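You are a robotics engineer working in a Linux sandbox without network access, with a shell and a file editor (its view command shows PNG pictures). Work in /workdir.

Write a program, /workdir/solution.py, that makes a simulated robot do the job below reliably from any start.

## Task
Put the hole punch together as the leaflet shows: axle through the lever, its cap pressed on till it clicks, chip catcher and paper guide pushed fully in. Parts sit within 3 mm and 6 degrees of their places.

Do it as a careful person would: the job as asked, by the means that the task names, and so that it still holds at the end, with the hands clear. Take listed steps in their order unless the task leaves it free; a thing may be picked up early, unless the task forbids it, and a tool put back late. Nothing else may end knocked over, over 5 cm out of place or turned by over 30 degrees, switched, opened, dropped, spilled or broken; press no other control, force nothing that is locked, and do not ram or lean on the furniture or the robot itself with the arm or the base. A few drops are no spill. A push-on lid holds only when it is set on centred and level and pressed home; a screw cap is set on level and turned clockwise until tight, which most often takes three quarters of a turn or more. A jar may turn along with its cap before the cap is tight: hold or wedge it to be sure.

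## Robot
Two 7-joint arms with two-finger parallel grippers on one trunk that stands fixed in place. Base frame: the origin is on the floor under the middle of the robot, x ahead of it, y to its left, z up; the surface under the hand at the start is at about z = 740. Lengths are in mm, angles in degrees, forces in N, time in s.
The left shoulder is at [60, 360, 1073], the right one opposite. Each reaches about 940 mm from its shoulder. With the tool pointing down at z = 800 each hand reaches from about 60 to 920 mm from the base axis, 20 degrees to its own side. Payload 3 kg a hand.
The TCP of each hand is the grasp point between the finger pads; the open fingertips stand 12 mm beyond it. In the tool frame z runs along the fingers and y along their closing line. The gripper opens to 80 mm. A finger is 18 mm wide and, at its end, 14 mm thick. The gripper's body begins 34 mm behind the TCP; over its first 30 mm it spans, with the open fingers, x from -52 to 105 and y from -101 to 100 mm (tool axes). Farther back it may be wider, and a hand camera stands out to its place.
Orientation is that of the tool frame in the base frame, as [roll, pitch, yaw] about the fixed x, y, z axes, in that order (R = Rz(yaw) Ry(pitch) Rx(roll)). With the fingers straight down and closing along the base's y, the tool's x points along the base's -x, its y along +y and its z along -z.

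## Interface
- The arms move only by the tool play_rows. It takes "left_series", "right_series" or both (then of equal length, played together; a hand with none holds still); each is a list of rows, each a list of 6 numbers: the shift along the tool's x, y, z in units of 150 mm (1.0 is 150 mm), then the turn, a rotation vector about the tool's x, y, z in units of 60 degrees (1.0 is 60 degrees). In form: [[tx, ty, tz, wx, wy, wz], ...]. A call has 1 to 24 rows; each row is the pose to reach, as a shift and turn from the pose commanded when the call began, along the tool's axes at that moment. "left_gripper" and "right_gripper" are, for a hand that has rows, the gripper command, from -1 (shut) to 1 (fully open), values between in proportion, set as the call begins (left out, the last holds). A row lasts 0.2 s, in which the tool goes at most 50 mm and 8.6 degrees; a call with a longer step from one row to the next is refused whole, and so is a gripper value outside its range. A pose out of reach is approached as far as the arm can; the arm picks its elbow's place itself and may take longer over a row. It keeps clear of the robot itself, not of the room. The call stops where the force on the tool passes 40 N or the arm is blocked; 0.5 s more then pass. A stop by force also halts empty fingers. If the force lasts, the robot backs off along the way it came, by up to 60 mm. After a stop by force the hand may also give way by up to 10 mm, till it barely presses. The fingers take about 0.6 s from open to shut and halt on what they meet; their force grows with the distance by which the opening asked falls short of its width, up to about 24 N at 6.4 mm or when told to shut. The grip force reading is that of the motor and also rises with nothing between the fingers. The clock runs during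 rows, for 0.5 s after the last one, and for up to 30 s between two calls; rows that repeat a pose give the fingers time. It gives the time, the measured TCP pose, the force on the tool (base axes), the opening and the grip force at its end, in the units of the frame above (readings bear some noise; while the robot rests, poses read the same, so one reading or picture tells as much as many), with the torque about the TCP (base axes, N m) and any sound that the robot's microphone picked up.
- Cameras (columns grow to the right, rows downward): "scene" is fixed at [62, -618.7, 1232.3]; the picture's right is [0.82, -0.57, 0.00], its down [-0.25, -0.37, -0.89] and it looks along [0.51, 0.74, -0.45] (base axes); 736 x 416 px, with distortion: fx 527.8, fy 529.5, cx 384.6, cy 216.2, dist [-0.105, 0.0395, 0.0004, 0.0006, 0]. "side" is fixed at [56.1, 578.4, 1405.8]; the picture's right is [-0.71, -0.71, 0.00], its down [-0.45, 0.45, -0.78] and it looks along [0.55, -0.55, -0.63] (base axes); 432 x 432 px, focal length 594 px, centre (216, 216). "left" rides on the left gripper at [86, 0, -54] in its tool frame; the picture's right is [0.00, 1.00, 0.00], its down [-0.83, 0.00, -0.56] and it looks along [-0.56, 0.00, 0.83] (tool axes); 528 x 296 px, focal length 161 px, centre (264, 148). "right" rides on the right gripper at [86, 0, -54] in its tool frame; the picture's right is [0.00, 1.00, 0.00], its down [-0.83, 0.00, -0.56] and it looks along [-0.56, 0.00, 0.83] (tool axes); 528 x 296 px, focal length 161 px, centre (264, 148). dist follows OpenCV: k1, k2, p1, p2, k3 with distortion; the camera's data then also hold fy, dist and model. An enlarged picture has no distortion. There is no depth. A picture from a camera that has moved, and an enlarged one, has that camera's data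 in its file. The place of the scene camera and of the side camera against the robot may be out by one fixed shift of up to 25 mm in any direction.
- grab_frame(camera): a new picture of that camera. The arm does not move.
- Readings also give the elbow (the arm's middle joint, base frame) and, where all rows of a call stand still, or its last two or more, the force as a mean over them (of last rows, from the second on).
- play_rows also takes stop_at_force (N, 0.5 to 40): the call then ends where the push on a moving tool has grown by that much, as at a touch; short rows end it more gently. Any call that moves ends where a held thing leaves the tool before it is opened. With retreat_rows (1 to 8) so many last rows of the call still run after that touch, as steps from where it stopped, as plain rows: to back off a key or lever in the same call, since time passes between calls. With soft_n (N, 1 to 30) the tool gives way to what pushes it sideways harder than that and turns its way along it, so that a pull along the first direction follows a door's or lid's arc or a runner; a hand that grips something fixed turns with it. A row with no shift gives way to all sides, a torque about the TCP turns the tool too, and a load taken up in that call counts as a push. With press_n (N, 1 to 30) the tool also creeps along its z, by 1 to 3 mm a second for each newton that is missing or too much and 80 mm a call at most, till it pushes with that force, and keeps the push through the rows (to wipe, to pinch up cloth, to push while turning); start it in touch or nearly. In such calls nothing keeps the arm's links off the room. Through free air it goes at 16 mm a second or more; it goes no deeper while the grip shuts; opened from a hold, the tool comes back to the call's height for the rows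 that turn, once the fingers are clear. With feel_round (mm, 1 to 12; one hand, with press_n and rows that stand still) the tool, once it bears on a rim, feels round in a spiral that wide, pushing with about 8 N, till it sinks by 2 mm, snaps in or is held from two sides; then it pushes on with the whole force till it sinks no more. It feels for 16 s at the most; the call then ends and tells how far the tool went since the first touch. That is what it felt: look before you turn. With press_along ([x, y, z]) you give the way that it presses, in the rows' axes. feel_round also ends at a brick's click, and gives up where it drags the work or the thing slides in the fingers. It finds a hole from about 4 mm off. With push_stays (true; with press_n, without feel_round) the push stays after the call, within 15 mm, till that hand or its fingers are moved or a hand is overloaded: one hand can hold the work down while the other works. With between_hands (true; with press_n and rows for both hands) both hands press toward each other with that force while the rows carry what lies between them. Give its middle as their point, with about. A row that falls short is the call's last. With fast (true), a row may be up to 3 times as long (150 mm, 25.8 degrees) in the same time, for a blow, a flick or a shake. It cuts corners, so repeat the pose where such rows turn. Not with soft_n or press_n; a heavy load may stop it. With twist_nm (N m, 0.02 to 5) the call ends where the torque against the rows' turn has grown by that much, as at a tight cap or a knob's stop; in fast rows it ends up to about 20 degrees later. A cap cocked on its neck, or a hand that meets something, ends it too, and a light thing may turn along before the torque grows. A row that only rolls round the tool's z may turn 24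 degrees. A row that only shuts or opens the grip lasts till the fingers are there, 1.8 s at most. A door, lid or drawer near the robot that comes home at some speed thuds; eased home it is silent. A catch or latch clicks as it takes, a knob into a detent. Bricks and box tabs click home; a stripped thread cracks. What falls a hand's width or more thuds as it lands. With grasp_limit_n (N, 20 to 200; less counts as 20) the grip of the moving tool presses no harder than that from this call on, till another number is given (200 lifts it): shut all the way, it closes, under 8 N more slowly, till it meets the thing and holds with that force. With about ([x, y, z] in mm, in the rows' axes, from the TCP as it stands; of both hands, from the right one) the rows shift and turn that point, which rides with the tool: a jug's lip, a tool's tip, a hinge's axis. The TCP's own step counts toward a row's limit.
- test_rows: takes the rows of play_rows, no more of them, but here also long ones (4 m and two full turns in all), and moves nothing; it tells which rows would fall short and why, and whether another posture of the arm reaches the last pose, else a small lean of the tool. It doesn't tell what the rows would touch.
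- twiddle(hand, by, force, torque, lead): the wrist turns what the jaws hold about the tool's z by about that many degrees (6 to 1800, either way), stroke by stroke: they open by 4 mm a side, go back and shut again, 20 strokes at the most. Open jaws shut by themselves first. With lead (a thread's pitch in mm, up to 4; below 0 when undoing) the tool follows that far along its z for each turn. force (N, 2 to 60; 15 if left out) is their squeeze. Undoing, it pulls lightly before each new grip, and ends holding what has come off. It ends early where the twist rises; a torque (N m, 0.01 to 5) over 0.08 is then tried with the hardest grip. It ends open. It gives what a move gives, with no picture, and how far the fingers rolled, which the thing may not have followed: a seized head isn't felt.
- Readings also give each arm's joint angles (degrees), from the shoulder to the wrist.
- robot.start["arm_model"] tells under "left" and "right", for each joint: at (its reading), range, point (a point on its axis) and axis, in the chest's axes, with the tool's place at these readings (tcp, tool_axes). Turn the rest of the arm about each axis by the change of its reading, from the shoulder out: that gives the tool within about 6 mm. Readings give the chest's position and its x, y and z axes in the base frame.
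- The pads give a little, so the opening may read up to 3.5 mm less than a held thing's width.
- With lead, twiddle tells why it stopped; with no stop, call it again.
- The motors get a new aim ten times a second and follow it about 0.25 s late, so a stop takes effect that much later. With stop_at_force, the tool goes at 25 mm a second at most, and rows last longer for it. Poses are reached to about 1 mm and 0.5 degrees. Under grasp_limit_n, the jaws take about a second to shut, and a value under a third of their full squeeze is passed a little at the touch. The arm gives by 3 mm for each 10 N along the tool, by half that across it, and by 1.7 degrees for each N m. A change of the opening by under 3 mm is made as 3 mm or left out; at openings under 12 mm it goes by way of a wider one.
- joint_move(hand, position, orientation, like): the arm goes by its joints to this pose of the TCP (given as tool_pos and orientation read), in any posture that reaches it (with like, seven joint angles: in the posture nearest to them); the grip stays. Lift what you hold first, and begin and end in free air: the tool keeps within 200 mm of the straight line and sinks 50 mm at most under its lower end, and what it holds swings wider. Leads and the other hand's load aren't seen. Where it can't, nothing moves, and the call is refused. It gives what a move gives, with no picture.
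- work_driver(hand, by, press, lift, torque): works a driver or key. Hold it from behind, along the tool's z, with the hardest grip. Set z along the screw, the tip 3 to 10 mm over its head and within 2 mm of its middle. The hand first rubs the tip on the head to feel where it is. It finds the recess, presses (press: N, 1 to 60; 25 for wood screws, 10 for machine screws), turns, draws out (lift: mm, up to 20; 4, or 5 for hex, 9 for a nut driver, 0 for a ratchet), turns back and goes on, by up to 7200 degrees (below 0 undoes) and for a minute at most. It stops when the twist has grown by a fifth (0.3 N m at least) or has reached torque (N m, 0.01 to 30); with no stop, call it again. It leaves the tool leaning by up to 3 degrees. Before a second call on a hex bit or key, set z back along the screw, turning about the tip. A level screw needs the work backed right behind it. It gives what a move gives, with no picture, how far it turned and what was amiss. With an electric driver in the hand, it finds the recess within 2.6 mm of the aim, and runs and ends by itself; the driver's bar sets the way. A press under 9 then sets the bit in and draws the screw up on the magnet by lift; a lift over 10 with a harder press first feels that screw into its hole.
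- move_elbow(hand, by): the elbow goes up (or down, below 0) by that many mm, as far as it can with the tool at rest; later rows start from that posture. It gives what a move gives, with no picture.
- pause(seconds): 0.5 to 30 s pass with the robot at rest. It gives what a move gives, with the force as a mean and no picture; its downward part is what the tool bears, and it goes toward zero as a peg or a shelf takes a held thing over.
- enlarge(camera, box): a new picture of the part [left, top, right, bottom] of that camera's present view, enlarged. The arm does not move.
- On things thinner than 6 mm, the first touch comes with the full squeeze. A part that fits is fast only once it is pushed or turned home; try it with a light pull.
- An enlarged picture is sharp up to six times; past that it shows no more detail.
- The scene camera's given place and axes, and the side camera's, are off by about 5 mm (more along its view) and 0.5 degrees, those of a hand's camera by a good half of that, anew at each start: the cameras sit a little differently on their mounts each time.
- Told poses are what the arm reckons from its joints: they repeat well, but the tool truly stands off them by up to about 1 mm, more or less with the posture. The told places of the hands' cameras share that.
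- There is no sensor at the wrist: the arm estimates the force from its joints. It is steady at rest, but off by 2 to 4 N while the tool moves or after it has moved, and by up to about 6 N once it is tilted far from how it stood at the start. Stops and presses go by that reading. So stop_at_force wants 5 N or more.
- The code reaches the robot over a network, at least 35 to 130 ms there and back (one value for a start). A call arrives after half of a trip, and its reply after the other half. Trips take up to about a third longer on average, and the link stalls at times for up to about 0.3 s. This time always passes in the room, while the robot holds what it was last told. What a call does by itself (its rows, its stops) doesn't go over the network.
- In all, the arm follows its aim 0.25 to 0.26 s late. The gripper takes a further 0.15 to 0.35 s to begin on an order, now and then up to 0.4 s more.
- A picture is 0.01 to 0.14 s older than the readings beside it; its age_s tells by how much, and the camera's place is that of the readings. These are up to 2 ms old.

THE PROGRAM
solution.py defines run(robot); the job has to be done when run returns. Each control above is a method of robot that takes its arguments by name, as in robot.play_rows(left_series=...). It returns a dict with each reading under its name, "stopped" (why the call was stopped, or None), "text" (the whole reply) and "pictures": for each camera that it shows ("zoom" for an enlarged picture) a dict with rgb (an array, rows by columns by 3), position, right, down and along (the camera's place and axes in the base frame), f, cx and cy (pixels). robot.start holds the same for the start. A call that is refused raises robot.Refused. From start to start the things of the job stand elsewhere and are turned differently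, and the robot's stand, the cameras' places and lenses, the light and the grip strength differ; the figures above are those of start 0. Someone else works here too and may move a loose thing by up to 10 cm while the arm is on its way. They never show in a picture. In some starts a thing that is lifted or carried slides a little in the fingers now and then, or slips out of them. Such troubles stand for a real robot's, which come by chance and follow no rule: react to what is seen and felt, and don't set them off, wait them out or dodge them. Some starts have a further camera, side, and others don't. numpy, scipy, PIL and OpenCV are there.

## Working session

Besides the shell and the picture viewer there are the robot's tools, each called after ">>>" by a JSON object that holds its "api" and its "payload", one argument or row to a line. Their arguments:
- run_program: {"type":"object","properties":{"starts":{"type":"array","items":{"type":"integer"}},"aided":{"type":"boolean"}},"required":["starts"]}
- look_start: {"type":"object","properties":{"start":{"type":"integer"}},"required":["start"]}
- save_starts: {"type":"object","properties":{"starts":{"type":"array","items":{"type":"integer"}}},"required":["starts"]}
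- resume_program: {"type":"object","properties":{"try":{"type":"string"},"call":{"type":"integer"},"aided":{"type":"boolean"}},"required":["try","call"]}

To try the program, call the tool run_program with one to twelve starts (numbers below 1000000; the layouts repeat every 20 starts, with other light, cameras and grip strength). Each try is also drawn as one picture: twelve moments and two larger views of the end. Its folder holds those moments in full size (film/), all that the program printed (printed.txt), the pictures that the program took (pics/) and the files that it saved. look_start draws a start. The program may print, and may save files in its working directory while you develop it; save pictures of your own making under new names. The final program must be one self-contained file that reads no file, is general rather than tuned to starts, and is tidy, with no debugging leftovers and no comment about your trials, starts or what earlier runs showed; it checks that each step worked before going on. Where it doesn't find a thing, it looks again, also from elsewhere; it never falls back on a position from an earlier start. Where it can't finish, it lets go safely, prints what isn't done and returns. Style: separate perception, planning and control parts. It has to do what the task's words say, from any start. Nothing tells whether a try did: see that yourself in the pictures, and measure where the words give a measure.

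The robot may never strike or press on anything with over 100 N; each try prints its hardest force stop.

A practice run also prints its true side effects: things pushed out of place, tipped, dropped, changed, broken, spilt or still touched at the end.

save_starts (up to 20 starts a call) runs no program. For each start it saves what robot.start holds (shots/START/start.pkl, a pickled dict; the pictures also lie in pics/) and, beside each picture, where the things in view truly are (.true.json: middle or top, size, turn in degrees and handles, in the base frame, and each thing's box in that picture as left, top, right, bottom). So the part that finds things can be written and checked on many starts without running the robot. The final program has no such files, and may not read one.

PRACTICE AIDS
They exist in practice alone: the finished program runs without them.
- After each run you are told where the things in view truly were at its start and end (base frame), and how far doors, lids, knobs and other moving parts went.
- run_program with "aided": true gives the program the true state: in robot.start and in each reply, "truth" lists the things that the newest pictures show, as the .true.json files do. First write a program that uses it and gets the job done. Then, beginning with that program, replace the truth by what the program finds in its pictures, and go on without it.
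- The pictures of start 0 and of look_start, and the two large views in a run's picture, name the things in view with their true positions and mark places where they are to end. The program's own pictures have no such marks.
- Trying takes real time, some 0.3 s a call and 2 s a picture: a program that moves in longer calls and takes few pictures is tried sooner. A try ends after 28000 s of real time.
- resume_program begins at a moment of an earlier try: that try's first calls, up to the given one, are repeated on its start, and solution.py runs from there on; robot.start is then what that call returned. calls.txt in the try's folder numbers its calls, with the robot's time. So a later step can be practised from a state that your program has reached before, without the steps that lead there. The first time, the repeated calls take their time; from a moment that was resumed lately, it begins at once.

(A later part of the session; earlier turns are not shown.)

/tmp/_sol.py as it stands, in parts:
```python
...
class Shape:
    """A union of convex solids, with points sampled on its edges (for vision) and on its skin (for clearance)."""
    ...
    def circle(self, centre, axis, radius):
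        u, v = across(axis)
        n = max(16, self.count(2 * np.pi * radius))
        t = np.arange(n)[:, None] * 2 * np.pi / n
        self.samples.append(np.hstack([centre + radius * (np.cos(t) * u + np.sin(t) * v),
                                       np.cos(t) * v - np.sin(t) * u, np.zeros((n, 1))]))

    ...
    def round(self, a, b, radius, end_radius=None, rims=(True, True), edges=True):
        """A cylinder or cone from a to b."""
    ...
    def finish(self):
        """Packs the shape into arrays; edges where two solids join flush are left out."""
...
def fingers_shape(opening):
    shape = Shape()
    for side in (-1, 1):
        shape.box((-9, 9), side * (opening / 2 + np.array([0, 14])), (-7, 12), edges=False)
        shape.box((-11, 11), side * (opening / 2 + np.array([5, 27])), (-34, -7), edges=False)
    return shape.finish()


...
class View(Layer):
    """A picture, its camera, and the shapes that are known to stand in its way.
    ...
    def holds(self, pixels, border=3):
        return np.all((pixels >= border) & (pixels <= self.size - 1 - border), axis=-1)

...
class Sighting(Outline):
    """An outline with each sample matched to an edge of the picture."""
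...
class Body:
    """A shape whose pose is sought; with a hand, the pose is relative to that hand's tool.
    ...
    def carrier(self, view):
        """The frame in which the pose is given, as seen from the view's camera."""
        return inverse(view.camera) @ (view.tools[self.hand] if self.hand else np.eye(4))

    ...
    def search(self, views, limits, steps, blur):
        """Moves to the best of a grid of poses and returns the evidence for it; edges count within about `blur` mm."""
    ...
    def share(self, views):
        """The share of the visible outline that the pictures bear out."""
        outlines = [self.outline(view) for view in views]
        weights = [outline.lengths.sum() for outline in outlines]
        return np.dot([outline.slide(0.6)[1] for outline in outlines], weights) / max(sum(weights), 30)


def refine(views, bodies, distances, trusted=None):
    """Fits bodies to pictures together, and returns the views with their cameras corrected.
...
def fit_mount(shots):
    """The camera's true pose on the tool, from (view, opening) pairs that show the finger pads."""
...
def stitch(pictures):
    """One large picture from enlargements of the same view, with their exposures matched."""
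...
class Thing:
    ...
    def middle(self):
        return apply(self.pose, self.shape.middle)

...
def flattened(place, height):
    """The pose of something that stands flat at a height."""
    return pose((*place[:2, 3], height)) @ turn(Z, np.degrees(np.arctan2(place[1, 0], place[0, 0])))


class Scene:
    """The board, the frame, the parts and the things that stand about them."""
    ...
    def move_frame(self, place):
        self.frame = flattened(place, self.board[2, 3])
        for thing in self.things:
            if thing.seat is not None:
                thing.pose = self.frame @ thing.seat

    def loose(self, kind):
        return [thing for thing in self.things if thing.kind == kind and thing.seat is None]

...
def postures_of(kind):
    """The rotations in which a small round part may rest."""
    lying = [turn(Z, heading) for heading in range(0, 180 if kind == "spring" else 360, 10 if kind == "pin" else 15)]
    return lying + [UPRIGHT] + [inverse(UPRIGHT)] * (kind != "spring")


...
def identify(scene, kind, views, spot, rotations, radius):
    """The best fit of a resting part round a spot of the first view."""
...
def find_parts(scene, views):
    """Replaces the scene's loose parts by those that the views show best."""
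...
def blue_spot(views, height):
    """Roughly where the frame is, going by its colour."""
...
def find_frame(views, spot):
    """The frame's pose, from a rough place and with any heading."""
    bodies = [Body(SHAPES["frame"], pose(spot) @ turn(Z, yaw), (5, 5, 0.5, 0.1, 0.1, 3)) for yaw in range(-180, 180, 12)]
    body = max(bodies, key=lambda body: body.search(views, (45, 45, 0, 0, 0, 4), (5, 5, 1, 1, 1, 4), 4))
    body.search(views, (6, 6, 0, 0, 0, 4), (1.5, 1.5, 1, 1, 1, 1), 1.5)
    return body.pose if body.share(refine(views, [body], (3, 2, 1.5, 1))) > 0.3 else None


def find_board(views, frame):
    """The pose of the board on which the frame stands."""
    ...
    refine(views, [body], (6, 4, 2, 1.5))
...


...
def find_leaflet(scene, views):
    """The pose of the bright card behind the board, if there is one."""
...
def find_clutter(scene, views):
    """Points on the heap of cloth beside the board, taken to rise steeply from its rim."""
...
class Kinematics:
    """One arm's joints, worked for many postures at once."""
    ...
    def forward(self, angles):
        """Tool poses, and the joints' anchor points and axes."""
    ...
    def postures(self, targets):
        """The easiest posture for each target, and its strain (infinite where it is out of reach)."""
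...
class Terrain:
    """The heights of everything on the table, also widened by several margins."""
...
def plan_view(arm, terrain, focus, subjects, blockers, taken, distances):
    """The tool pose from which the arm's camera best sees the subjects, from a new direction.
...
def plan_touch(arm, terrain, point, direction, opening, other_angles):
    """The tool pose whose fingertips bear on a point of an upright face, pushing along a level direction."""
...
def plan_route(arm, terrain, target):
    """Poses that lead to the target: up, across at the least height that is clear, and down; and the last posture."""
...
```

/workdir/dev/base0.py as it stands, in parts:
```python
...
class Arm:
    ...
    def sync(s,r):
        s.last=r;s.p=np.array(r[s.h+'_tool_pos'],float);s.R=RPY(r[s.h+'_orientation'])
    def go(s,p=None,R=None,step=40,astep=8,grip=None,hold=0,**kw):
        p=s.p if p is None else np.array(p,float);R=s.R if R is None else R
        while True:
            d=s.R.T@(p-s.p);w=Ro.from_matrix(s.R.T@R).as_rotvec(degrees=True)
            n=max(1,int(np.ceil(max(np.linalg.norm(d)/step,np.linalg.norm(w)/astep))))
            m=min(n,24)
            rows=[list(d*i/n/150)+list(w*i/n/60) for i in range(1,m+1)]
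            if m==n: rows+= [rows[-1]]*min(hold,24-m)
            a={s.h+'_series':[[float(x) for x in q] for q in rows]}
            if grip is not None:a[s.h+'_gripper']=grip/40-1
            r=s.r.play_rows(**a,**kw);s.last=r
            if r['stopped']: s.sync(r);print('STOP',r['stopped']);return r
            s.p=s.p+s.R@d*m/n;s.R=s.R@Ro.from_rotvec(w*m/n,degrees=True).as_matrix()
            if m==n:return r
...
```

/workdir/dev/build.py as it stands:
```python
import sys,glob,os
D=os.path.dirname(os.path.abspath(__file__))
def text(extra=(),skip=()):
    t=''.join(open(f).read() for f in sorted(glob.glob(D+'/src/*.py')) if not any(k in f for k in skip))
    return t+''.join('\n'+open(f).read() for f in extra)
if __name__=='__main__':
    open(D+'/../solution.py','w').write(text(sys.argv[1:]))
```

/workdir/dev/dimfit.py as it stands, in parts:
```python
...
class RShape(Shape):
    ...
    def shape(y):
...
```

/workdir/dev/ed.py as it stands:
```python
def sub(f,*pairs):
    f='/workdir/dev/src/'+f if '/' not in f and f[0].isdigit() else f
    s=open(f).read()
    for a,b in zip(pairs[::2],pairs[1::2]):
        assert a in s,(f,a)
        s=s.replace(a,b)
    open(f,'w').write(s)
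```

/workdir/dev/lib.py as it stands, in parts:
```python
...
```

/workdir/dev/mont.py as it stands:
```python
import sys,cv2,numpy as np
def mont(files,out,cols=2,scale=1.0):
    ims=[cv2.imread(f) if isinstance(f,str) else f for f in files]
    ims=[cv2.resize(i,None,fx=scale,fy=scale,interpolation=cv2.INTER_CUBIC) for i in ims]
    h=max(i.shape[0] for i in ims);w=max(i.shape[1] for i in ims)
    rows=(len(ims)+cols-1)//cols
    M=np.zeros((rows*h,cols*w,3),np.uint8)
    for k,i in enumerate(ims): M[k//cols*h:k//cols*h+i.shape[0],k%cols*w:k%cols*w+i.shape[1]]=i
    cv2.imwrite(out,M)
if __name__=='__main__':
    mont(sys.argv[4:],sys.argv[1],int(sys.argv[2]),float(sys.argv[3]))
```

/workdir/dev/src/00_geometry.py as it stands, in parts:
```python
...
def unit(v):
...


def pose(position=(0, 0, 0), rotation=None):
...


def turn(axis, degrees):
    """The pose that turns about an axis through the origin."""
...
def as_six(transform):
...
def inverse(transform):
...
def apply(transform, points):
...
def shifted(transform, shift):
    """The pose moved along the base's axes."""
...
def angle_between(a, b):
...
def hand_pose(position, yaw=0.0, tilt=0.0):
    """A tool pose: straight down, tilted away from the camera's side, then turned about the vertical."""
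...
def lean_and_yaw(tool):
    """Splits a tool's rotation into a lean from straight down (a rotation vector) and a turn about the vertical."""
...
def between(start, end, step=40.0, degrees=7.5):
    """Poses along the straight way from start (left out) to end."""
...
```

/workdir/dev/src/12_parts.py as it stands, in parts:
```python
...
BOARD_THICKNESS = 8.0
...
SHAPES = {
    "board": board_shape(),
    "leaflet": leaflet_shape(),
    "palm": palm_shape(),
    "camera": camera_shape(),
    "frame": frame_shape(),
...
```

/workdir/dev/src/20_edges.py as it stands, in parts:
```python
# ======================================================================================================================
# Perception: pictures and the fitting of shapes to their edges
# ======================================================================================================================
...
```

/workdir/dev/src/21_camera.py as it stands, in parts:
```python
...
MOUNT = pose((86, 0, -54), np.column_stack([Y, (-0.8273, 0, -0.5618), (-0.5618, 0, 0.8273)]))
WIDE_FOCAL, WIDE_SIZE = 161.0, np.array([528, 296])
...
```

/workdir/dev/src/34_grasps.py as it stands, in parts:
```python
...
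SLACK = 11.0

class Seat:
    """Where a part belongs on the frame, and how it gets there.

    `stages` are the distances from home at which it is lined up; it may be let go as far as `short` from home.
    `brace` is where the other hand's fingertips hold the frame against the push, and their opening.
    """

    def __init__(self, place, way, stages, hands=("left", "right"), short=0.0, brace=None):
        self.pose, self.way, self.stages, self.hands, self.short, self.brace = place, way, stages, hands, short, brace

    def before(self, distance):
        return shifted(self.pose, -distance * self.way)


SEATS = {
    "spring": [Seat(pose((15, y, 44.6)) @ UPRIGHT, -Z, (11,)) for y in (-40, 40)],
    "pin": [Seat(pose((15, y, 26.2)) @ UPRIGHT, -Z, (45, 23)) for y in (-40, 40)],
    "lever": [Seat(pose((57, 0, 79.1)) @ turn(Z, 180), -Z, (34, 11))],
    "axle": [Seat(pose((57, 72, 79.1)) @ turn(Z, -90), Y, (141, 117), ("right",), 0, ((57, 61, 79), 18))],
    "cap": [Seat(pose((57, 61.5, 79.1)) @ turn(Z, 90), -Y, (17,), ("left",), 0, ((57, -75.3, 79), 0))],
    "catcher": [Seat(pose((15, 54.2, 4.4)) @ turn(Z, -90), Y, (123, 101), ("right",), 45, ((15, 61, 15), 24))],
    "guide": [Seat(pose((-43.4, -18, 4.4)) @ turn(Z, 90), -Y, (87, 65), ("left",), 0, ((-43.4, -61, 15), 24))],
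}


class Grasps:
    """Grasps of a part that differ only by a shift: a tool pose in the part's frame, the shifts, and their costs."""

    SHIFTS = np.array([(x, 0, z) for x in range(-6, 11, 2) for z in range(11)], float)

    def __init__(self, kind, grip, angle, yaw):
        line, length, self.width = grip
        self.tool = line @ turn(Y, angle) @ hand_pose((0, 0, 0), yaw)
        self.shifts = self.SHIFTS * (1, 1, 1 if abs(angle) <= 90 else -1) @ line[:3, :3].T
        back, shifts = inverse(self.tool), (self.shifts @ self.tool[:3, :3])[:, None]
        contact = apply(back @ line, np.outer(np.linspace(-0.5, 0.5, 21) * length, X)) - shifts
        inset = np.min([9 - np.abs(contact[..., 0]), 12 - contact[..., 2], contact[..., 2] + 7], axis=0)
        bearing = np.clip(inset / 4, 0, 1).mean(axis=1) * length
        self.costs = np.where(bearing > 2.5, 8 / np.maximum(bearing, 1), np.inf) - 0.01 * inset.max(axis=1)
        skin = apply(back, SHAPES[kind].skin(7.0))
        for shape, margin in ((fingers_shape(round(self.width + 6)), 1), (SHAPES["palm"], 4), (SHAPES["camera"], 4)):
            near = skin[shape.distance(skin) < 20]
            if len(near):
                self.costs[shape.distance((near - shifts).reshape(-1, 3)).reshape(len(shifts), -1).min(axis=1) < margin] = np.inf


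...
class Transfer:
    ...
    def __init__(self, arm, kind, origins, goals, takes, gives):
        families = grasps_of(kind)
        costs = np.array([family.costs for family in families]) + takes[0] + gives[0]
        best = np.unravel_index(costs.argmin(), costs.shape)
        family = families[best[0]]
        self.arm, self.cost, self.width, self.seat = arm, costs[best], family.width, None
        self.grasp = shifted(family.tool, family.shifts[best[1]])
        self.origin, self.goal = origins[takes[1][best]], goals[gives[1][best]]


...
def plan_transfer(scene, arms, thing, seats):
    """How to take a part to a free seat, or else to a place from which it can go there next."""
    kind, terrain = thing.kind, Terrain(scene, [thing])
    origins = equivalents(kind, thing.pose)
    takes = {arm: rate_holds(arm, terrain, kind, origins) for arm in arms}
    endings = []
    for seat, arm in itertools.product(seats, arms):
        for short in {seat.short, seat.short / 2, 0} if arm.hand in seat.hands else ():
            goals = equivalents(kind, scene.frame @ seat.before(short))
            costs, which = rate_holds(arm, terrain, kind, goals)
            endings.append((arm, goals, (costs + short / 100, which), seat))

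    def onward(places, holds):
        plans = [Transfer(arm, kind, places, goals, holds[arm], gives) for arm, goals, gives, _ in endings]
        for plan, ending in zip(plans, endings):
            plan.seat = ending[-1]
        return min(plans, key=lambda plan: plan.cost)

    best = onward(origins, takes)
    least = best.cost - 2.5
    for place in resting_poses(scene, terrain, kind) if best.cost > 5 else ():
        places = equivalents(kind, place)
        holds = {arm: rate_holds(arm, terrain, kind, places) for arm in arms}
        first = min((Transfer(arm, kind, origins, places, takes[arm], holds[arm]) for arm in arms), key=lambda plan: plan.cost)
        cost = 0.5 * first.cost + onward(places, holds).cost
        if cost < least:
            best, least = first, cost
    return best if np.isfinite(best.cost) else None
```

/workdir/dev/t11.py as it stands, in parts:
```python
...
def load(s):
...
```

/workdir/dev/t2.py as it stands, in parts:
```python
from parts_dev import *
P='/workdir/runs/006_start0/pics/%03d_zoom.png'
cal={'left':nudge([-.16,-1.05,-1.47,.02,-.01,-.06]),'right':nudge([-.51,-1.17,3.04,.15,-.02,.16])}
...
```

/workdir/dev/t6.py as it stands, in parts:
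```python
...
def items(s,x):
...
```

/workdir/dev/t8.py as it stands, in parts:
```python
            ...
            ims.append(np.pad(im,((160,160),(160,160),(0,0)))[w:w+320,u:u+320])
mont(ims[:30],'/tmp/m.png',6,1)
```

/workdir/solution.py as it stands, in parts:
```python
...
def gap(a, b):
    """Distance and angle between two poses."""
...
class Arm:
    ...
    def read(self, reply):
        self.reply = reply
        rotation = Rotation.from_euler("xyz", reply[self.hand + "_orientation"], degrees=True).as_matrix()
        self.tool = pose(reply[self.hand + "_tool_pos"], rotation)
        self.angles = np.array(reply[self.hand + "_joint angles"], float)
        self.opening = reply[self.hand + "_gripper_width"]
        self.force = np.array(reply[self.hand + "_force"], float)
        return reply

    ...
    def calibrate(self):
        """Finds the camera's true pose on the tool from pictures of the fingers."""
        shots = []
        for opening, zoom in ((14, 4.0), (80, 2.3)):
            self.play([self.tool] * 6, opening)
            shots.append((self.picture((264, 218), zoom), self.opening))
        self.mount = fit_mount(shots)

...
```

```bash
cd /workdir/dev
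python3 - <<'E'
from ed import sub
s=open('src/34_grasps.py').read()
a=s.index('class Seat:');b=s.index('class Grasps:')
s=s[:a]+'''class Seat:
    """Where a part belongs on the frame, and how it gets there.

    It is lined up at each of the `stages`, distances from home of which the first two leave it clear of the frame, and
    may be let go as far as `short` from home. `brace` is where the other hand's fingertips hold the frame against the
    push, and their opening.
    """

    def __init__(self, place, way, stages, hands=("left", "right"), short=0.0, brace=None):
        self.pose, self.way, self.stages, self.hands, self.short, self.brace = place, way, stages, hands, short, brace

    def before(self, distance):
        return shifted(self.pose, -distance * self.way)


SEATS = {
    "spring": [Seat(pose((15, y, 44.6)) @ UPRIGHT, -Z, (20, 8)) for y in (-40, 40)],
    "pin": [Seat(pose((15, y, 26.2)) @ UPRIGHT, -Z, (55, 43, 23)) for y in (-40, 40)],
    "lever": [Seat(pose((57, 0, 79.1)) @ turn(Z, 180), -Z, (44, 32, 11))],
    "axle": [Seat(pose((57, 72, 79.1)) @ turn(Z, -90), Y, (150, 138, 117), ("right",), 0, ((57, 61, 79), 18))],
    "cap": [Seat(pose((57, 61.5, 79.1)) @ turn(Z, 90), -Y, (27, 15), ("left",), 0, ((57, -75.3, 79), 0))],
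    "catcher": [Seat(pose((15, 54.2, 4.4)) @ turn(Z, -90), Y, (132, 120, 101), ("right",), 45, ((15, 61, 15), 24))],
    "guide": [Seat(pose((-43.4, -18, 4.4)) @ turn(Z, 90), -Y, (96, 84, 65), ("left",), 0, ((-43.4, -61, 15), 24))],
}


'''+s[b:]
s=s.replace('''            endings.append((arm, goals, (costs + short / 100, which), seat))
''','''            endings.append((arm, goals, (costs + short / 100, which), seat, short))
''').replace('''for arm, goals, gives, _ in endings]
        for plan, ending in zip(plans, endings):
            plan.seat = ending[-1]
''','''for arm, goals, gives, _, _ in endings]
        for plan, ending in zip(plans, endings):
            plan.seat, plan.short = ending[3:]
''').replace('''self.arm, self.cost, self.width, self.seat = arm, costs[best], family.width, None
''','''self.arm, self.cost, self.width = arm, costs[best], family.width
        self.seat, self.short = None, 0.0
''')
s+='''

def tool_for(kind, grip, goal, tool):
    """The tool pose that brings a part, held at `grip`, to a goal; a round part spins as little as can be from `tool`."""
    if kind in ROUND:
        held = tool @ grip
        swing = turn(np.cross(held[:3, 0], goal[:3, 0]), angle_between(held[:3, 0], goal[:3, 0]))
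        goal = pose(goal[:3, 3], swing[:3, :3] @ held[:3, :3])
    return goal @ inverse(grip)
'''
open('src/34_grasps.py','w').write(s)
E
cat > src/40_arm.py <<'E'


# ======================================================================================================================
# Control: one arm
# ======================================================================================================================

class Setback(Exception):
    """Something did not go as planned."""


class Arm:
    """An arm with its gripper and camera; `load` is the body that it holds."""

    def __init__(self, robot, hand):
        self.robot, self.hand = robot, hand
        self.side = 1 if hand == "left" else -1
        self.kinematics = Kinematics(robot.start, hand)
        self.home = hand_pose((430, self.side * 440, 1100), -self.side * 25, -15)
        self.parked = self.kinematics.postures(self.home[None])[0][0]
        self.mount, self.load, self.other, self.station = MOUNT, None, None, object()
        self.read(robot.start)

    def read(self, reply):
        rotation = Rotation.from_euler("xyz", reply[self.hand + "_orientation"], degrees=True).as_matrix()
        self.tool = pose(reply[self.hand + "_tool_pos"], rotation)
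        self.angles = np.array(reply[self.hand + "_joint angles"], float)
        self.opening = reply[self.hand + "_gripper_width"]
        self.force = np.array(reply[self.hand + "_force"], float)

    def call(self, control, **arguments):
        """Runs one of the robot's controls; returns why it was stopped, if it was."""
        try:
            self.reply = control(**arguments)
        except self.robot.Refused as refusal:
            raise Setback(f"a move was refused: {refusal}") from refusal
        for arm in (self, self.other):
            arm.read(self.reply)
        return self.reply["stopped"]

    def play(self, poses, **options):
        for first in range(0, len(poses), 24):
            rows = [(as_six(inverse(self.tool) @ p) / np.repeat([150, 60], 3)).tolist() for p in poses[first:first + 24]]
            stopped = self.call(self.robot.play_rows, **{self.hand + "_series": rows}, **options)
            if stopped:
                return stopped
        return None

    def line(self, target, step=30.0, **options):
        return self.play(between(self.tool, target, step, step / 4) + [target], **options)

    def shift(self, offset, step=30.0, **options):
        return self.line(shifted(self.tool, offset), step, **options)

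    def reach(self, target, step=10.0, **options):
        """Moves straight to a pose nearby and takes up what is left of the way."""
        stopped = self.line(target, step, **options)
        for _ in range(2):
            distance, angle = gap(self.tool, target)
            if not stopped and distance + 2 * angle > 0.6:
                stopped = self.line(target, step, **options)
        return stopped

    def jaws(self, opening):
        self.play([self.tool] * 3, **{self.hand + "_gripper": float(np.clip(opening / 40 - 1, -1, 1))})

    def solids(self):
        """The hand's shapes and poses, with its load."""
        opening = round(self.opening)
        return [(fingers_shape(opening), self.tool), (SHAPES["palm"], self.tool)] + (
            [(self.load.shape, self.tool @ self.load.pose)] if self.load else [])

    def enlargement(self, centre, zoom):
        half = np.round(WIDE_SIZE / zoom / 2)
        centre = np.round(np.clip(centre, half, WIDE_SIZE - half))
        box = [int(v) for v in np.r_[centre - half, centre + half]]
        return self.robot.enlarge(camera=self.hand, box=box)["pictures"]["zoom"]

    def framing(self, points):
        """The middle and the zoom of the largest enlargement that shows these points."""
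        local = apply(inverse(self.tool @ self.mount), points)
        pixels = np.clip(WIDE_SIZE / 2 + WIDE_FOCAL * local[:, :2] / np.maximum(local[:, 2:], 20), 0, WIDE_SIZE)
        zoom = np.min(WIDE_SIZE / (np.ptp(pixels, axis=0) + 4))
        return (pixels.min(axis=0) + pixels.max(axis=0)) / 2, np.clip(zoom, 1.2, 6)

    def view(self, picture, blockers=()):
        tools = {arm.hand: arm.tool for arm in (self, self.other)}
        blockers = list(blockers) + self.solids() + self.other.solids() + [(SHAPES["camera"], self.other.tool)]
        return View(picture, self.tool @ self.mount, tools, self.station, blockers)

    def wide_view(self):
        return self.view(self.robot.grab_frame(camera=self.hand)["pictures"][self.hand])

    def calibrate(self):
        """Finds the camera's true pose on the tool from pictures of the fingers."""
        shots = []
        for opening, zoom in ((14, 4.0), (80, 2.3)):
            self.jaws(opening)
            self.play([self.tool] * 3)
            shots.append((View(self.enlargement((264, 218), zoom), np.eye(4)), self.opening))
        self.mount = fit_mount(shots)
E
cat > src/50_cell.py <<'E'


# ======================================================================================================================
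# Control: both arms at the table
# ======================================================================================================================

def cube(centre, half):
    return centre + half * np.array(list(itertools.product((-1, 1), repeat=3)))


class Cell:
    """The two arms and what is known of the table; moves among the things and looks at them."""

    def __init__(self, robot):
        self.arms = left, right = Arm(robot, "left"), Arm(robot, "right")
        left.other, right.other = right, left
        self.scene = Scene()

    def travel(self, arm, target, terrain=None):
        """Takes a hand to a pose, over whatever is in the way."""
        terrain = terrain or Terrain(self.scene)
        poses, posture = plan_route(arm, terrain, target)
        if poses is None:
            self.park(arm, terrain)
            poses, posture = plan_route(arm, terrain, target)
        if poses is None:
            raise Setback("there is no clear way")
        self.follow(arm, poses)
        if max(gap(arm.tool, target)) > 3:
            above = shifted(target, max(1020 - target[2, 3], 0) * Z)
            arm.shift(max(1020 - arm.tool[2, 3], 0) * Z)
            angles = Rotation.from_matrix(above[:3, :3]).as_euler("xyz", degrees=True)
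            arm.call(arm.robot.joint_move, hand=arm.hand, position=above[:3, 3].tolist(), orientation=angles.tolist(),
                     like=posture.tolist())
            self.follow(arm, between(arm.tool, target, 30))
        if max(gap(arm.tool, target)) > 3:
            raise Setback("the arm does not get there")

    @staticmethod
    def follow(arm, poses):
        arm.station = object()
        stopped = arm.play(poses + poses[-1:] * 2)
        if stopped:
            raise Setback(f"a move was stopped: {stopped}")

    def park(self, arm, terrain=None):
        if gap(arm.tool, arm.home)[0] > 10:
            poses, _ = plan_route(arm, terrain or Terrain(self.scene), arm.home)
            if poses is None:
                above = shifted(arm.tool, max(1000 - arm.tool[2, 3], 0) * Z)
                poses = between(arm.tool, above, 30) + between(above, arm.home)
            self.follow(arm, poses)

    def picture(self, arm, points):
        return arm.view(arm.enlargement(*arm.framing(points)), self.scene.solids())

    def face(self, arm, focus, subjects, taken=(), distances=(190, 250, 320), terrain=None):
        """Brings a camera to where it sees the subjects well."""
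        terrain = terrain or Terrain(self.scene)
        other = arm.other
        _, joints, _ = other.kinematics.forward(other.angles[None])
        forearm = Shape()
        forearm.round(joints[0, 3], joints[0, 4], 65, edges=False)
        blockers = self.scene.solids() + other.solids() + [(SHAPES["camera"], other.tool), (forearm.finish(), np.eye(4))]
        tool = plan_view(arm, terrain, focus, subjects, blockers, [view.camera[:3, 3] for view in taken], distances)
        if tool is None:
            raise Setback("there is no place to look from")
        self.travel(arm, tool, terrain)

    def get_bearings(self):
        """Calibrates the cameras and finds the frame roughly."""
        for arm in self.arms:
            arm.shift(max(1100 - arm.tool[2, 3], 0) * Z)
            self.follow(arm, between(arm.tool, hand_pose((560, arm.side * 260, 1130), 0, -21)))
            arm.calibrate()
        for x in (560, 400, 700):
            for arm in self.arms:
                self.follow(arm, between(arm.tool, hand_pose((x, arm.side * 260, 1130), 0, -21)))
            spot = blue_spot([arm.wide_view() for arm in self.arms], TABLE_HEIGHT + BOARD_THICKNESS)
            if spot is not None:
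                self.scene.board = self.scene.frame = pose(spot)
                return
        raise Setback("the frame is not to be seen")

    def survey(self):
        """Finds the frame and all loose parts from above."""
        scene, first = self.scene, self.scene.leaflet is None
        centre = scene.board[:3, 3]
        for arm in sorted(self.arms, key=lambda arm: arm.side * (arm.tool[1, 3] - centre[1])):
            target = hand_pose(centre + (-50 if first else -15, arm.side * 170, 380), 0, -21)
            if first:
                self.follow(arm, between(arm.tool, target))
            else:
                self.travel(arm, target)
            arm.jaws(80)
        wides = [arm.wide_view() for arm in self.arms]
        views = [arm.view(stitch([arm.enlargement((u, v), 4) for v in (37, 100, 163) for u in (204, 324)])) for arm in self.arms]
        spot = blue_spot(wides, centre[2])
        frame = None if spot is None else find_frame(views, spot)
        if frame is None:
            raise Setback("the frame is not to be seen")
        if first:
            scene.board = find_board(views, frame)
            scene.leaflet, scene.clutter = find_leaflet(scene, wides), find_clutter(scene, wides)
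        scene.move_frame(frame)
        find_parts(scene, views)

    def inspect(self, thing):
        """Looks at a loose part from two sides; tells whether it is there, and corrects its pose."""
        scene, kind = self.scene, thing.kind
        arm = self.arms[0 if thing.middle[1] > 0.6 * scene.board[1, 3] else 1]
        self.park(arm.other)
        views = []
        for _ in range(2):
            self.face(arm, thing.middle, [(thing.shape, thing.pose, np.inf)], views, (170, 220, 280))
            views.append(self.picture(arm, np.vstack([cube(corner, 9) for corner in apply(thing.pose, thing.shape.corners)])))
        views.sort(key=lambda view: view.camera[2, 2])
        if kind in ("spring", "pin", "cap"):
            rotations = postures_of(kind)
        else:
            rotations = [flattened(thing.pose, 0) @ turn(Z, more) for more in (-2, 0, 2, 180)]
        found = identify(scene, kind, views, thing.middle, rotations, 8)
        thing.pose, thing.share = found.pose, found.share
        return found.share > 0.33
E
cat > src/60_job.py <<'E'


# ======================================================================================================================
# The job
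# ======================================================================================================================

STEPS = ("spring", "spring", "pin", "pin", "lever", "axle", "cap", "catcher", "guide")
IN_HAND = (2, 0.3, 2, 1, 5, 1)
ON_BOARD = (3, 3, 1.2, 0.15, 0.15, 1)


class Assembly(Cell):
    """Picks the parts up and fits them."""

    def locate(self, kind):
        """A loose part of this kind, seen from close by."""
        for _ in range(3):
            for thing in self.scene.loose(kind):
                if self.inspect(thing):
                    return thing
                self.scene.things.remove(thing)
            self.survey()
        raise Setback(f"no {kind} is to be found")

    def pick(self, thing, plan):
        arm, scene = plan.arm, self.scene
        self.park(arm.other)
        target = plan.origin @ plan.grasp
        up = unit(Z - target[:3, 1] * target[2, 1])
        arm.jaws(plan.width + SLACK + 1)
        self.travel(arm, shifted(target, 35 * up))
        view = self.picture(arm, np.vstack([cube(corner, 6) for corner in apply(thing.pose, thing.shape.corners)]))
        body = Body(thing.shape, plan.origin, (1.5, 1.5, 0.1, 0.2, 0.2, 2))
        body.search([view], (5, 5, 0, 0, 0, 0), np.ones(6), 1)
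        if body.share(refine([view], [body], (1.5, 1, 0.7), view.station)) < 0.25:
            raise Setback(f"the {thing.kind} is no longer there")
        thing.pose = body.pose
        target = body.pose @ plan.grasp
        arm.line(shifted(target, 20 * up))
        if arm.reach(target, 5, stop_at_force=8) and gap(arm.tool, target)[0] > 2:
            raise Setback(f"the fingers met something at the {thing.kind}")
        arm.jaws(0)
        if not plan.width - 4.5 < arm.opening < plan.width + 2:
            raise Setback(f"the {thing.kind} is not gripped")
        scene.things.remove(thing)
        arm.load = Body(thing.shape, inverse(plan.grasp), IN_HAND, arm.hand)
        if arm.shift(30 * Z, 8):
            raise Setback(f"the {thing.kind} did not come up")

    def let_go(self, arm, thing, width):
        thing.pose = arm.tool @ arm.load.pose
        arm.jaws(width + SLACK - 2)
        arm.load = None
        self.scene.things.append(thing)
        arm.shift(40 * Z, 10)

    def put_down(self, thing, plan):
        arm = plan.arm
        target = plan.goal @ plan.grasp
        self.travel(arm, shifted(target, 20 * Z))
        arm.line(shifted(target, 0.5 * Z), 4, stop_at_force=6)
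        self.let_go(arm, thing, plan.width)

    def measure(self, arm, frame, views):
        """Fits the frame and the part in the hand to pictures of both."""
        frame.search(views, (9, 9, 0, 0, 0, 3), np.full(6, 1.5), 1.5)
        views = refine(views, [frame], (3, 2, 1.2), arm.station)
        swing = 80 / max(np.linalg.norm(apply(arm.load.pose, arm.load.shape.corners), axis=1).max(), 20)
        arm.load.search(views, (6, 0, 6, 0, 12, 0), (1.2, 1, 1.2, 1, swing, 1), 1.2)
        views = refine(views, [frame, arm.load], (2, 1.5, 1, 0.7, 0.5), arm.station)
        if frame.share(views) < 0.25:
            raise Setback("the frame is not where it was")
        if arm.load.share(views) < 0.25:
            raise Setback("the part is not in the hand as it should be")
        self.scene.move_frame(frame.pose)

    def insert(self, thing, plan):
        """Takes the held part to its seat, lines it up stage by stage, and lets it go there."""
        arm, helper, seat, scene = plan.arm, plan.arm.other, plan.seat, self.scene
        frame = Body(SHAPES["frame"], scene.frame, ON_BOARD)

        def tool_at(distance, like=None):
            return tool_for(thing.kind, arm.load.pose, frame.pose @ seat.before(distance), arm.tool if like is None else like)

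        def pictures(camera):
            held = apply(arm.tool @ arm.load.pose, thing.shape.corners)
            zones = [np.vstack([held, cube(focus, 50)]), cube(focus, 25)] if thing.shape.extent > 50 else [np.vstack([held, cube(focus, 32)])]
            return [self.picture(camera, zone) for zone in zones[:1 if camera is arm else 2]]

        self.travel(arm, tool_at(seat.stages[0], plan.goal @ plan.grasp))
        focus = (frame.pose @ seat.before(seat.stages[1]))[:3, 3]
        views = pictures(arm)
        for _ in range(2):
            subjects = [(frame.shape, frame.pose, 40), (thing.shape, arm.tool @ arm.load.pose, 70)]
            self.face(helper, focus, subjects, views)
            views += pictures(helper)
        self.measure(arm, frame, views)
        for last, stage in zip(seat.stages, seat.stages[1:]):
            arm.reach(tool_at(last))
            if arm.reach(tool_at(stage), 4, stop_at_force=8):
                raise Setback(f"the {thing.kind} does not go in")
            self.measure(arm, frame, pictures(arm) + pictures(helper))
        arm.reach(tool_at(seat.stages[-1]))
        if seat.brace:
            self.brace(helper, seat, frame.pose)
            arm.line(tool_at(plan.short + 6), 5, stop_at_force=20)
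            arm.line(tool_at(plan.short - 8 * (plan.short == 0)), 1, stop_at_force=25)
        else:
            arm.line(tool_at(0.8), 3, stop_at_force=7)
        self.let_go(arm, thing, plan.width)
        thing.seat = seat.pose
        if seat.brace:
            helper.shift(12 * frame.pose[:3, :3] @ seat.way)
        scene.move_frame(frame.pose)

    def touch(self, arm, point, direction, opening, short):
        """Brings the fingertips up to an upright face, to stop short of it by so much."""
        terrain = Terrain(self.scene)
        target = plan_touch(arm, terrain, point, direction, opening, arm.other.angles)
        if target is None:
            raise Setback("there is no room for the fingers")
        arm.jaws(opening)
        self.travel(arm, shifted(target, -10 * direction), terrain)
        arm.reach(shifted(target, -short * direction), 3, stop_at_force=8)

    def brace(self, arm, seat, frame):
        point, opening = seat.brace
        self.touch(arm, apply(frame, point), -frame[:3, :3] @ seat.way, opening, 0.5)

    def fit(self, kind):
        for _ in range(3):
            thing = self.locate(kind)
            seats = [seat for seat in SEATS[kind] if not any(other.seat is seat.pose for other in self.scene.things)]
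            plan = plan_transfer(self.scene, self.arms, thing, seats)
            if plan is None:
                raise Setback(f"the {kind} cannot be gripped")
            self.pick(thing, plan)
            if plan.seat:
                return self.insert(thing, plan)
            self.put_down(thing, plan)


def run(robot):
    assembly = Assembly(robot)
    assembly.get_bearings()
    assembly.survey()
    for kind in STEPS:
        assembly.fit(kind)
    for arm in assembly.arms:
        assembly.park(arm)
E
cat > dbg.py <<'E'

# ---- development tracing
import time, pickle, traceback, os
np.set_printoptions(precision=2, suppress=True, linewidth=200)
_T0 = time.time(); _N = [0]; _LOG = []
def _say(*a): print('[%d|%.0f]' % (_N[0], time.time() - _T0), *a, flush=True)
def _desc(T):
    l, y = lean_and_yaw(T); z = T[:3, 2]
    return '%s lean%.0f@%.0f yaw%.0f' % (np.round(T[:3, 3]).astype(int), np.linalg.norm(l), np.degrees(np.arctan2(z[1], z[0])), y)
def _wrap(cls, name, after=None, before=None):
    f = getattr(cls, name) if cls else globals()[name]
    def g(*a, **k):
        b = before(*a, **k) if before else None
        r = f(*a, **k)
        if after: after(r, b, *a, **k)
        return r
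    if cls: setattr(cls, name, g)
    else: globals()[name] = g
def _draw(views, bodies, name):
    ims = []
    for v in views:
        im = np.clip(v.rgb[:, :, ::-1] * min(2.0, 120 / v.rgb.mean()), 0, 255).astype(np.uint8).copy()
        for b in bodies:
            s = Sighting(v, b.shape, b.carrier(v) @ b.pose, 0.3)
            for p, o, w in zip(s.pixels, s.offsets, s.strengths):
                cv2.circle(im, (int(p[0] * 8), int(p[1] * 8)), 7, (0, 255, 0) if abs(o) < 1.3 and w > 0.1 else (255, 0, 255), -1, cv2.LINE_AA, 3)
        ims.append(cv2.resize(im, (528, 296))[::-1, ::-1])
    cols = min(3, len(ims)); ims += [0 * ims[0]] * (-len(ims) % cols)
    cv2.imwrite('d%03d_%s.jpg' % (_N[0], name), np.vstack([np.hstack(ims[i:i + cols]) for i in range(0, len(ims), cols)]), [1, 90])
_KIND = {id(s): k for k, s in SHAPES.items()}
def _pack(v):
    return dict(rgb=np.clip(v.rgb, 0, 255).astype(np.uint8), f=v.focal, cx=v.centre[0] + .5, cy=v.centre[1] + .5, camera=v.camera, tools=v.tools, station=id(v.station),
                blockers=[(_KIND.get(id(s)) or 2 * np.abs(s.corners[:, 1]).min(), p) for s, p in v.blockers])
_KEEP = []
def _keep(kind, views, **k):
    _KEEP.extend(v.station for v in views)
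    pickle.dump(dict(views=[_pack(v) for v in views], **k), open('v%03d_%s.pkl' % (_N[0], kind), 'wb'))
def _scene(sc): return (sc.frame, sc.board, sc.leaflet, sc.clutter, [(t.kind, t.pose, t.seat is not None) for t in sc.things])
def _call(r, b, arm, control, **k):
    _N[0] += 1
    snd = [l for l in arm.reply['text'].split('\n') if 'sound' in l.lower() or 'short' in l.lower() or 'reach' in l.lower()]
    if r or snd or 'stop_at_force' in k and k['stop_at_force'] > 10 or 'position' in k:
        _say('  call', arm.hand, {a: v for a, v in k.items() if 'series' not in a}, 'stopped:', r, snd, arm.tool[:3, 3], 'F', arm.force, 'Fo', arm.other.force, 'w', arm.opening)
_wrap(Arm, 'call', _call)
def _count(*a, **k): _N[0] += 1
_wrap(Arm, 'enlargement', _count); _wrap(Arm, 'wide_view', _count)
_wrap(Arm, 'calibrate', lambda r, b, a: _say('mount', a.hand, as_six(inverse(MOUNT) @ a.mount)))
_wrap(Arm, 'reach', lambda r, b, a, t, *x, **k: max(gap(a.tool, t)) > 0.6 and _say('  reach left', as_six(inverse(t) @ a.tool), 'F', a.force))
_wrap(Arm, 'jaws', lambda r, b, a, o: o == 0 and _say('  shut', a.hand, a.opening, a.reply[a.hand + '_finger_force']))
_wrap(Cell, 'survey', lambda r, b, c: _say('survey', as_six(c.scene.frame), ' '.join('%s%s %.2f' % (t.kind, np.round(t.middle).astype(int), t.share) for t in c.scene.things if t.seat is None)))
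_LAST = {}
_wrap(None, 'refine', lambda r, b, v, bodies, *a, **k: _LAST.update(views=r, bodies=bodies, raw=v))
def _inspect(r, b, c, t):
    _say('inspect', t.kind, r, t.middle, 'axis', t.pose[:3, 0], 'share %.2f' % t.share)
    _draw(_LAST['raw'], [Body(t.shape, t.pose, None)], 'inspect_' + t.kind); _keep('inspect', _LAST['raw'], part=t.kind, before=b, after=t.pose, scene=_scene(c.scene))
_wrap(Cell, 'inspect', _inspect, lambda c, t: t.pose)
def _plan(p, b, sc, arms, t, seats):
    pickle.dump((_scene(sc), t.kind, t.pose), open('p%03d_plan.pkl' % _N[0], 'wb'))
    _say('plan', t.kind, p and '%s %.1f %s -> %s g%s %s' % (p.arm.hand, p.cost, _desc(p.origin @ p.grasp), _desc(p.goal @ p.grasp), p.grasp[:3, 3], 'short %.0f' % p.short if p.seat else 'STAGING'))
_wrap(None, 'plan_transfer', _plan)
def _share(r, b, body, views):
    k = _KIND[id(body.shape)]
    _say('  share', k, '%.2f' % r, as_six(body.pose) if not body.hand else 'in hand %s' % np.r_[body.pose[:3, 3], body.pose[:3, 0]])
    if k != 'frame': _draw(views, _LAST['bodies'], k)
_wrap(Body, 'share', _share)
def _premeasure(c, arm, frame, views):
    _keep('measure', views, frame=frame.pose, load=arm.load.pose, part=_KIND[id(arm.load.shape)], hand=arm.hand, trusted=id(arm.station))
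    return frame.pose, arm.load.pose
_wrap(Assembly, 'measure', lambda r, b, c, arm, frame, views: _say('measure dframe', as_six(inverse(b[0]) @ frame.pose), 'dload', as_six(arm.load.pose @ inverse(b[1])), 'part', (inverse(frame.pose) @ arm.tool @ arm.load.pose)[:3, [3, 0]].T.ravel()), _premeasure)
_wrap(Cell, 'face', lambda r, b, c, arm, *a, **k: _say('  face', arm.hand, _desc(arm.tool)))
_wrap(Assembly, 'touch', lambda r, b, c, arm, *a, **k: _say('  touch', arm.hand, _desc(arm.tool), arm.force))
_wrap(Setback, '__init__', lambda r, b, e, *a: _say('SETBACK', *a))
E
python3 build.py dbg.py; python3 -c "import sys;sys.path.insert(0,'..');import solution"
```

```text
(no output)
```

>>> {"api": "run_program", "payload": {
  "starts": [1]
}}

```text
start 1: the program crashed; ended at 117 s after 61 calls; force stops 0; side effects: hp spring2 is still touched; picture: runs/011_start1/film.png
truly, at the start (base frame, mm): return spring middle [583.0, 86.0, 758.0], turned 28.0 degrees; punch pin middle [737.0, 137.0, 754.0], turned -91.0 degrees; return spring middle [539.0, 73.0, 758.0], turned 50.0 degrees; punch pin middle [701.0, -182.0, 754.0], turned 180.0 degrees; punch lever middle [710.0, 237.0, 771.0], turned -180.0 degrees; lever axle middle [754.0, -141.0, 766.0], turned -180.0 degrees; chip catcher middle [612.0, -163.0, 761.0], turned -7.0 degrees; paper guide middle [540.0, 327.0, 762.0], turned -152.0 degrees; axle cap middle [629.0, -219.0, 761.0], turned 146.0 degrees; punch kit board middle [650.0, 35.0, 754.0], turned -90.0 degrees; punch frame middle [680.0, 35.0, 795.0], turned -90.0 degrees; teal t-shirt middle [612.0, 477.0, 784.0], its own corners (two of the hem, then the upper outer ends) [[620.0, 383.0, 743.0], [594.0, 487.0, 742.0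], [741.0, 397.0, 752.0], [553.0, 408.0, 741.0]], the middle of its top edge [644.0, 587.0, 744.0], 12% lying open
truly, at the end (base frame, mm): return spring middle [583.0, 86.0, 758.0], turned 28.0 degrees; punch pin middle [737.0, 137.0, 754.0], turned -91.0 degrees; return spring middle [693.0, 78.0, 823.0], turned 64.0 degrees; punch pin middle [701.0, -182.0, 754.0], turned 180.0 degrees; punch lever middle [710.0, 237.0, 771.0], turned -180.0 degrees; lever axle middle [754.0, -141.0, 766.0], turned -180.0 degrees; chip catcher middle [612.0, -163.0, 761.0], turned -7.0 degrees; paper guide middle [540.0, 327.0, 762.0], turned -152.0 degrees; axle cap middle [629.0, -219.0, 761.0], turned 146.0 degrees; punch frame middle [680.0, 35.0, 795.0], turned -90.0 degrees; punch kit board middle [650.0, 35.0, 754.0], turned -90.0 degrees; hole punch leaflet middle [954.0, 39.0, 873.0], turned -95.0 degrees; teal t-shirt middle [612.0, 477.0, 784.0], its own corners (two of the hem, then the upper outer ends) [[620.0, 383.0, 743.0], [594.0, 487.0, 742.0], [741.0, 397.0, 752.0], [553.0, 408.0, 741.0]], the middle of its top edge [644.0, 587.0, 744.0], 12% lying open
 0.01 1.  ] share 0.45
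[44|115] plan spring left 0.6 [538  73 766] lean11@-33 yaw-30 -> [695  77 811] lean11@-15 yaw-15 g[17.75  0.    0.  ] short 0
[48|129]   share spring 0.28 [539.59  71.65 748.04 -23.83 -87.47 -23.15]
[52|132]   reach left [-0.74  0.12  0.03 -0.16  0.09  0.2 ] F [0.5 0.3 1.2]
[53|134]   shut left 13.7 30.2
[57|147]   face right [ 747  -15 1016] lean13@119 yaw120
[59|152]   call right {} stopped: None ['right hand out of reach, approached as far as the arm can: row 9 (row 9: the arm would meet the other arm; short by 3.0 mm and 2.0 degrees)'] [663.8 -19.2 999.6] F [-0.9 -0.7  1.3] Fo [0.2 0.6 1.3] w 80.0
[60|153] SETBACK a move was refused: it found no way there; nothing moved
Traceback (most recent call last):
  File "solution.py", line 1521, in call
    self.reply = control(**arguments)
                 ~~~~~~~^^^^^^^^^^^^^
Refused: it found no way there; nothing moved

The above exception was the direct cause of the following exception:

Traceback (most recent call last):
  File "solution.py", line 1860, in run
    assembly.fit(kind)
    ~~~~~~~~~~~~^^^^^^
  File "solution.py", line 1851, in fit
    return self.insert(thing, plan)
           ~~~~~~~~~~~^^^^^^^^^^^^^
  File "solution.py", line 1807, in insert
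    self.face(helper, focus, subjects, views)
    ~~~~~~~~~^^^^^^^^^^^^^^^^^^^^^^^^^^^^^^^^
  File "solution.py", line 1877, in g
    r = f(*a, **k)
  File "solution.py", line 1656, in face
    self.travel(arm, tool, terrain)
    ~~~~~~~~~~~^^^^^^^^^^^^^^^^^^^^
  File "solution.py", line 1621, in travel
    arm.call(arm.robot.joint_move, hand=arm.hand, position=above[:3, 3].tolist(), orientation=angles.tolist(),
    ~~~~~~~~^^^^^^^^^^^^^^^^^^^^^^^^^^^^^^^^^^^^^^^^^^^^^^^^^^^^^^^^^^^^^^^^^^^^^^^^^^^^^^^^^^^^^^^^^^^^^^^^^^
  File "solution.py", line 1877, in g
    r = f(*a, **k)
  File "solution.py", line 1523, in call
    raise Setback(f"a move was refused: {refusal}") from refusal
<run_path>.Setback: a move was refused: it found no way there; nothing moved
```

```bash
cd /workdir/runs/011_start1; ls; head -30 printed.txt | cut -c1-330; cd /workdir/dev; cat > show.py <<'E'
import sys,glob,cv2,numpy as np
run=sorted(glob.glob('/workdir/runs/'+sys.argv[1]+'*'))[-1]
fs=[f for p in sys.argv[2:] for f in sorted(glob.glob(run+'/d'+p+'*.jpg'))]
tiles=[]
for f in fs:
    im=cv2.imread(f)
    for y in range(0,im.shape[0],296):
        for x in range(0,im.shape[1],528):
            t=im[y:y+296,x:x+528].copy()
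            if t.mean()>2:
                cv2.putText(t,f.split('/')[-1][:-4],(3,14),0,0.5,(0,255,255),1);tiles.append(t)
cols=3 if len(tiles)>4 else 2
tiles+=[0*tiles[0]]*(-len(tiles)%cols)
cv2.imwrite('/tmp/m.png',np.vstack([np.hstack(tiles[i:i+cols]) for i in range(0,len(tiles),cols)]));print(len(tiles))
E
python3 show.py 011 0
```

```text
calls.txt
d044_inspect_spring.jpg
d048_spring.jpg
film
film.png
p044_plan.pkl
pics
printed.txt
solution.py
v044_inspect.pkl
[8|9] mount left [-0.59 -0.16  5.74  0.06  0.07  0.07]
[16|18] mount right [ 0.1   3.37  2.52  0.   -0.04 -0.03]
[38|42]   share frame 0.40 [679.78  36.49 748.18   0.01   0.01   0.1 ]
[38|68] survey [679.78  36.49 748.18   0.     0.     0.1 ] lever[710 235 770] 0.53 catcher[ 613 -162  761] 0.48 guide[540 325 763] 0.46 axle[ 756 -139  767] 0.33 pin[ 702 -180  754] 0.45 pin[737 135 754] 0.44 cap[ 629 -219  762] 0.48 spring[538  71 758] 0.53 spring[583  84 758] 0.50
[40|92]   face left [552  76 856] lean2@-154 yaw20
[43|101]   face left [549  76 856] lean13@-160 yaw-159
[44|103] inspect spring True [538.32  72.74 757.81] axis [0.01 0.01 1.  ] share 0.45
[44|115] plan spring left 0.6 [538  73 766] lean11@-33 yaw-30 -> [695  77 811] lean11@-15 yaw-15 g[17.75  0.    0.  ] short 0
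[48|129]   share spring 0.28 [539.59  71.65 748.04 -23.83 -87.47 -23.15]
[52|132]   reach left [-0.74  0.12  0.03 -0.16  0.09  0.2 ] F [0.5 0.3 1.2]
[53|134]   shut left 13.7 30.2
[57|147]   face right [ 747  -15 1016] lean13@119 yaw120
[59|152]   call right {} stopped: None ['right hand out of reach, approached as far as the arm can: row 9 (row 9: the arm would meet the other arm; short by 3.0 mm and 2.0 degrees)'] [663.8 -19.2 999.6] F [-0.9 -0.7  1.3] Fo [0.2 0.6 1.3] w 80.0
[60|153] SETBACK a move was refused: it found no way there; nothing moved
Traceback (most recent call last):
  File "solution.py", line 1521, in call
    self.reply = control(**arguments)
                 ~~~~~~~^^^^^^^^^^^^^
Refused: it found no way there; nothing moved

The above exception was the direct cause of the following exception:

Traceback (most recent call last):
4
```

View /tmp/m.png

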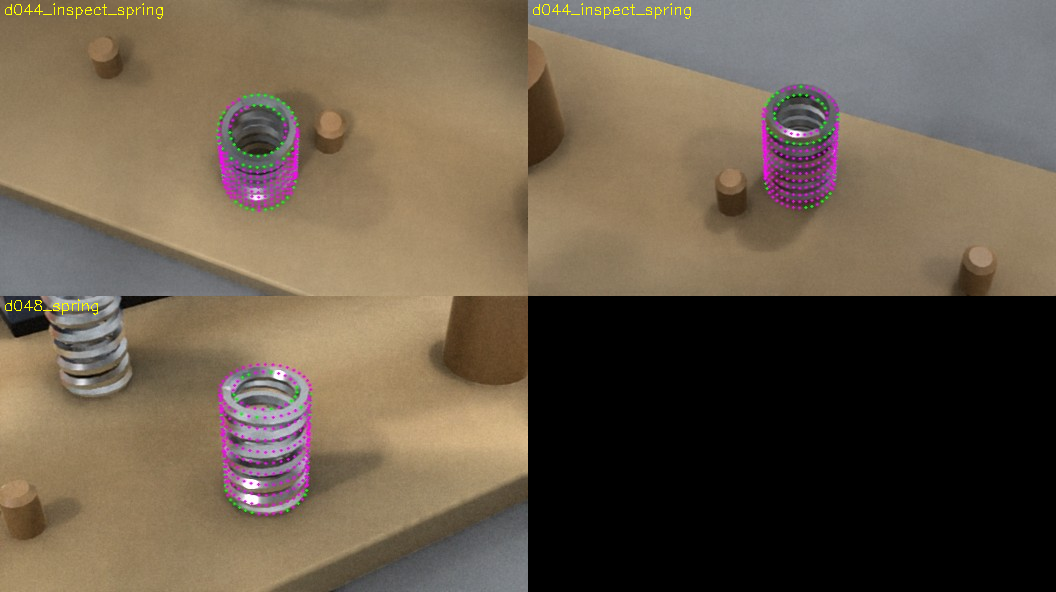

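```bash
cd /workdir/dev; python3 - <<'E'
from lib import *
r='../runs/011_start1/pics/'
fs=sorted(glob.glob(r+'*zoom.png'));print(fs[-5:])
a=cv2.imread(r+'048_zoom.png')[30:250,180:350];b=cv2.imread(r+'041_zoom.png')[60:280,180:350]
c=cv2.imread(fs[-2]);d=cv2.imread(fs[-1])
up=lambda i,k:cv2.resize(np.clip(i*1.3,0,255).astype(np.uint8),None,fx=k,fy=k,interpolation=cv2.INTER_CUBIC)[::-1,::-1]
top=np.hstack([up(a,3),up(b,3)]);bot=np.hstack([up(c,1),up(d,1)])
top=np.pad(top,((0,0),(0,bot.shape[1]-top.shape[1]),(0,0)))
cv2.imwrite('/tmp/m.png',np.vstack([top,bot]))
E
```

```text
['../runs/011_start1/pics/047_zoom.png', '../runs/011_start1/pics/051_zoom.png', '../runs/011_start1/pics/057_zoom.png', '../runs/011_start1/pics/067_zoom.png', '../runs/011_start1/pics/069_zoom.png'][ WARN:0@0.336] global loadsave.cpp:275 findDecoder imread_('../runs/011_start1/pics/048_zoom.png'): can't open/read file: check file path/integrity
Traceback (most recent call last):
  File "<stdin>", line 4, in <module>
TypeError: 'NoneType' object is not subscriptable
```

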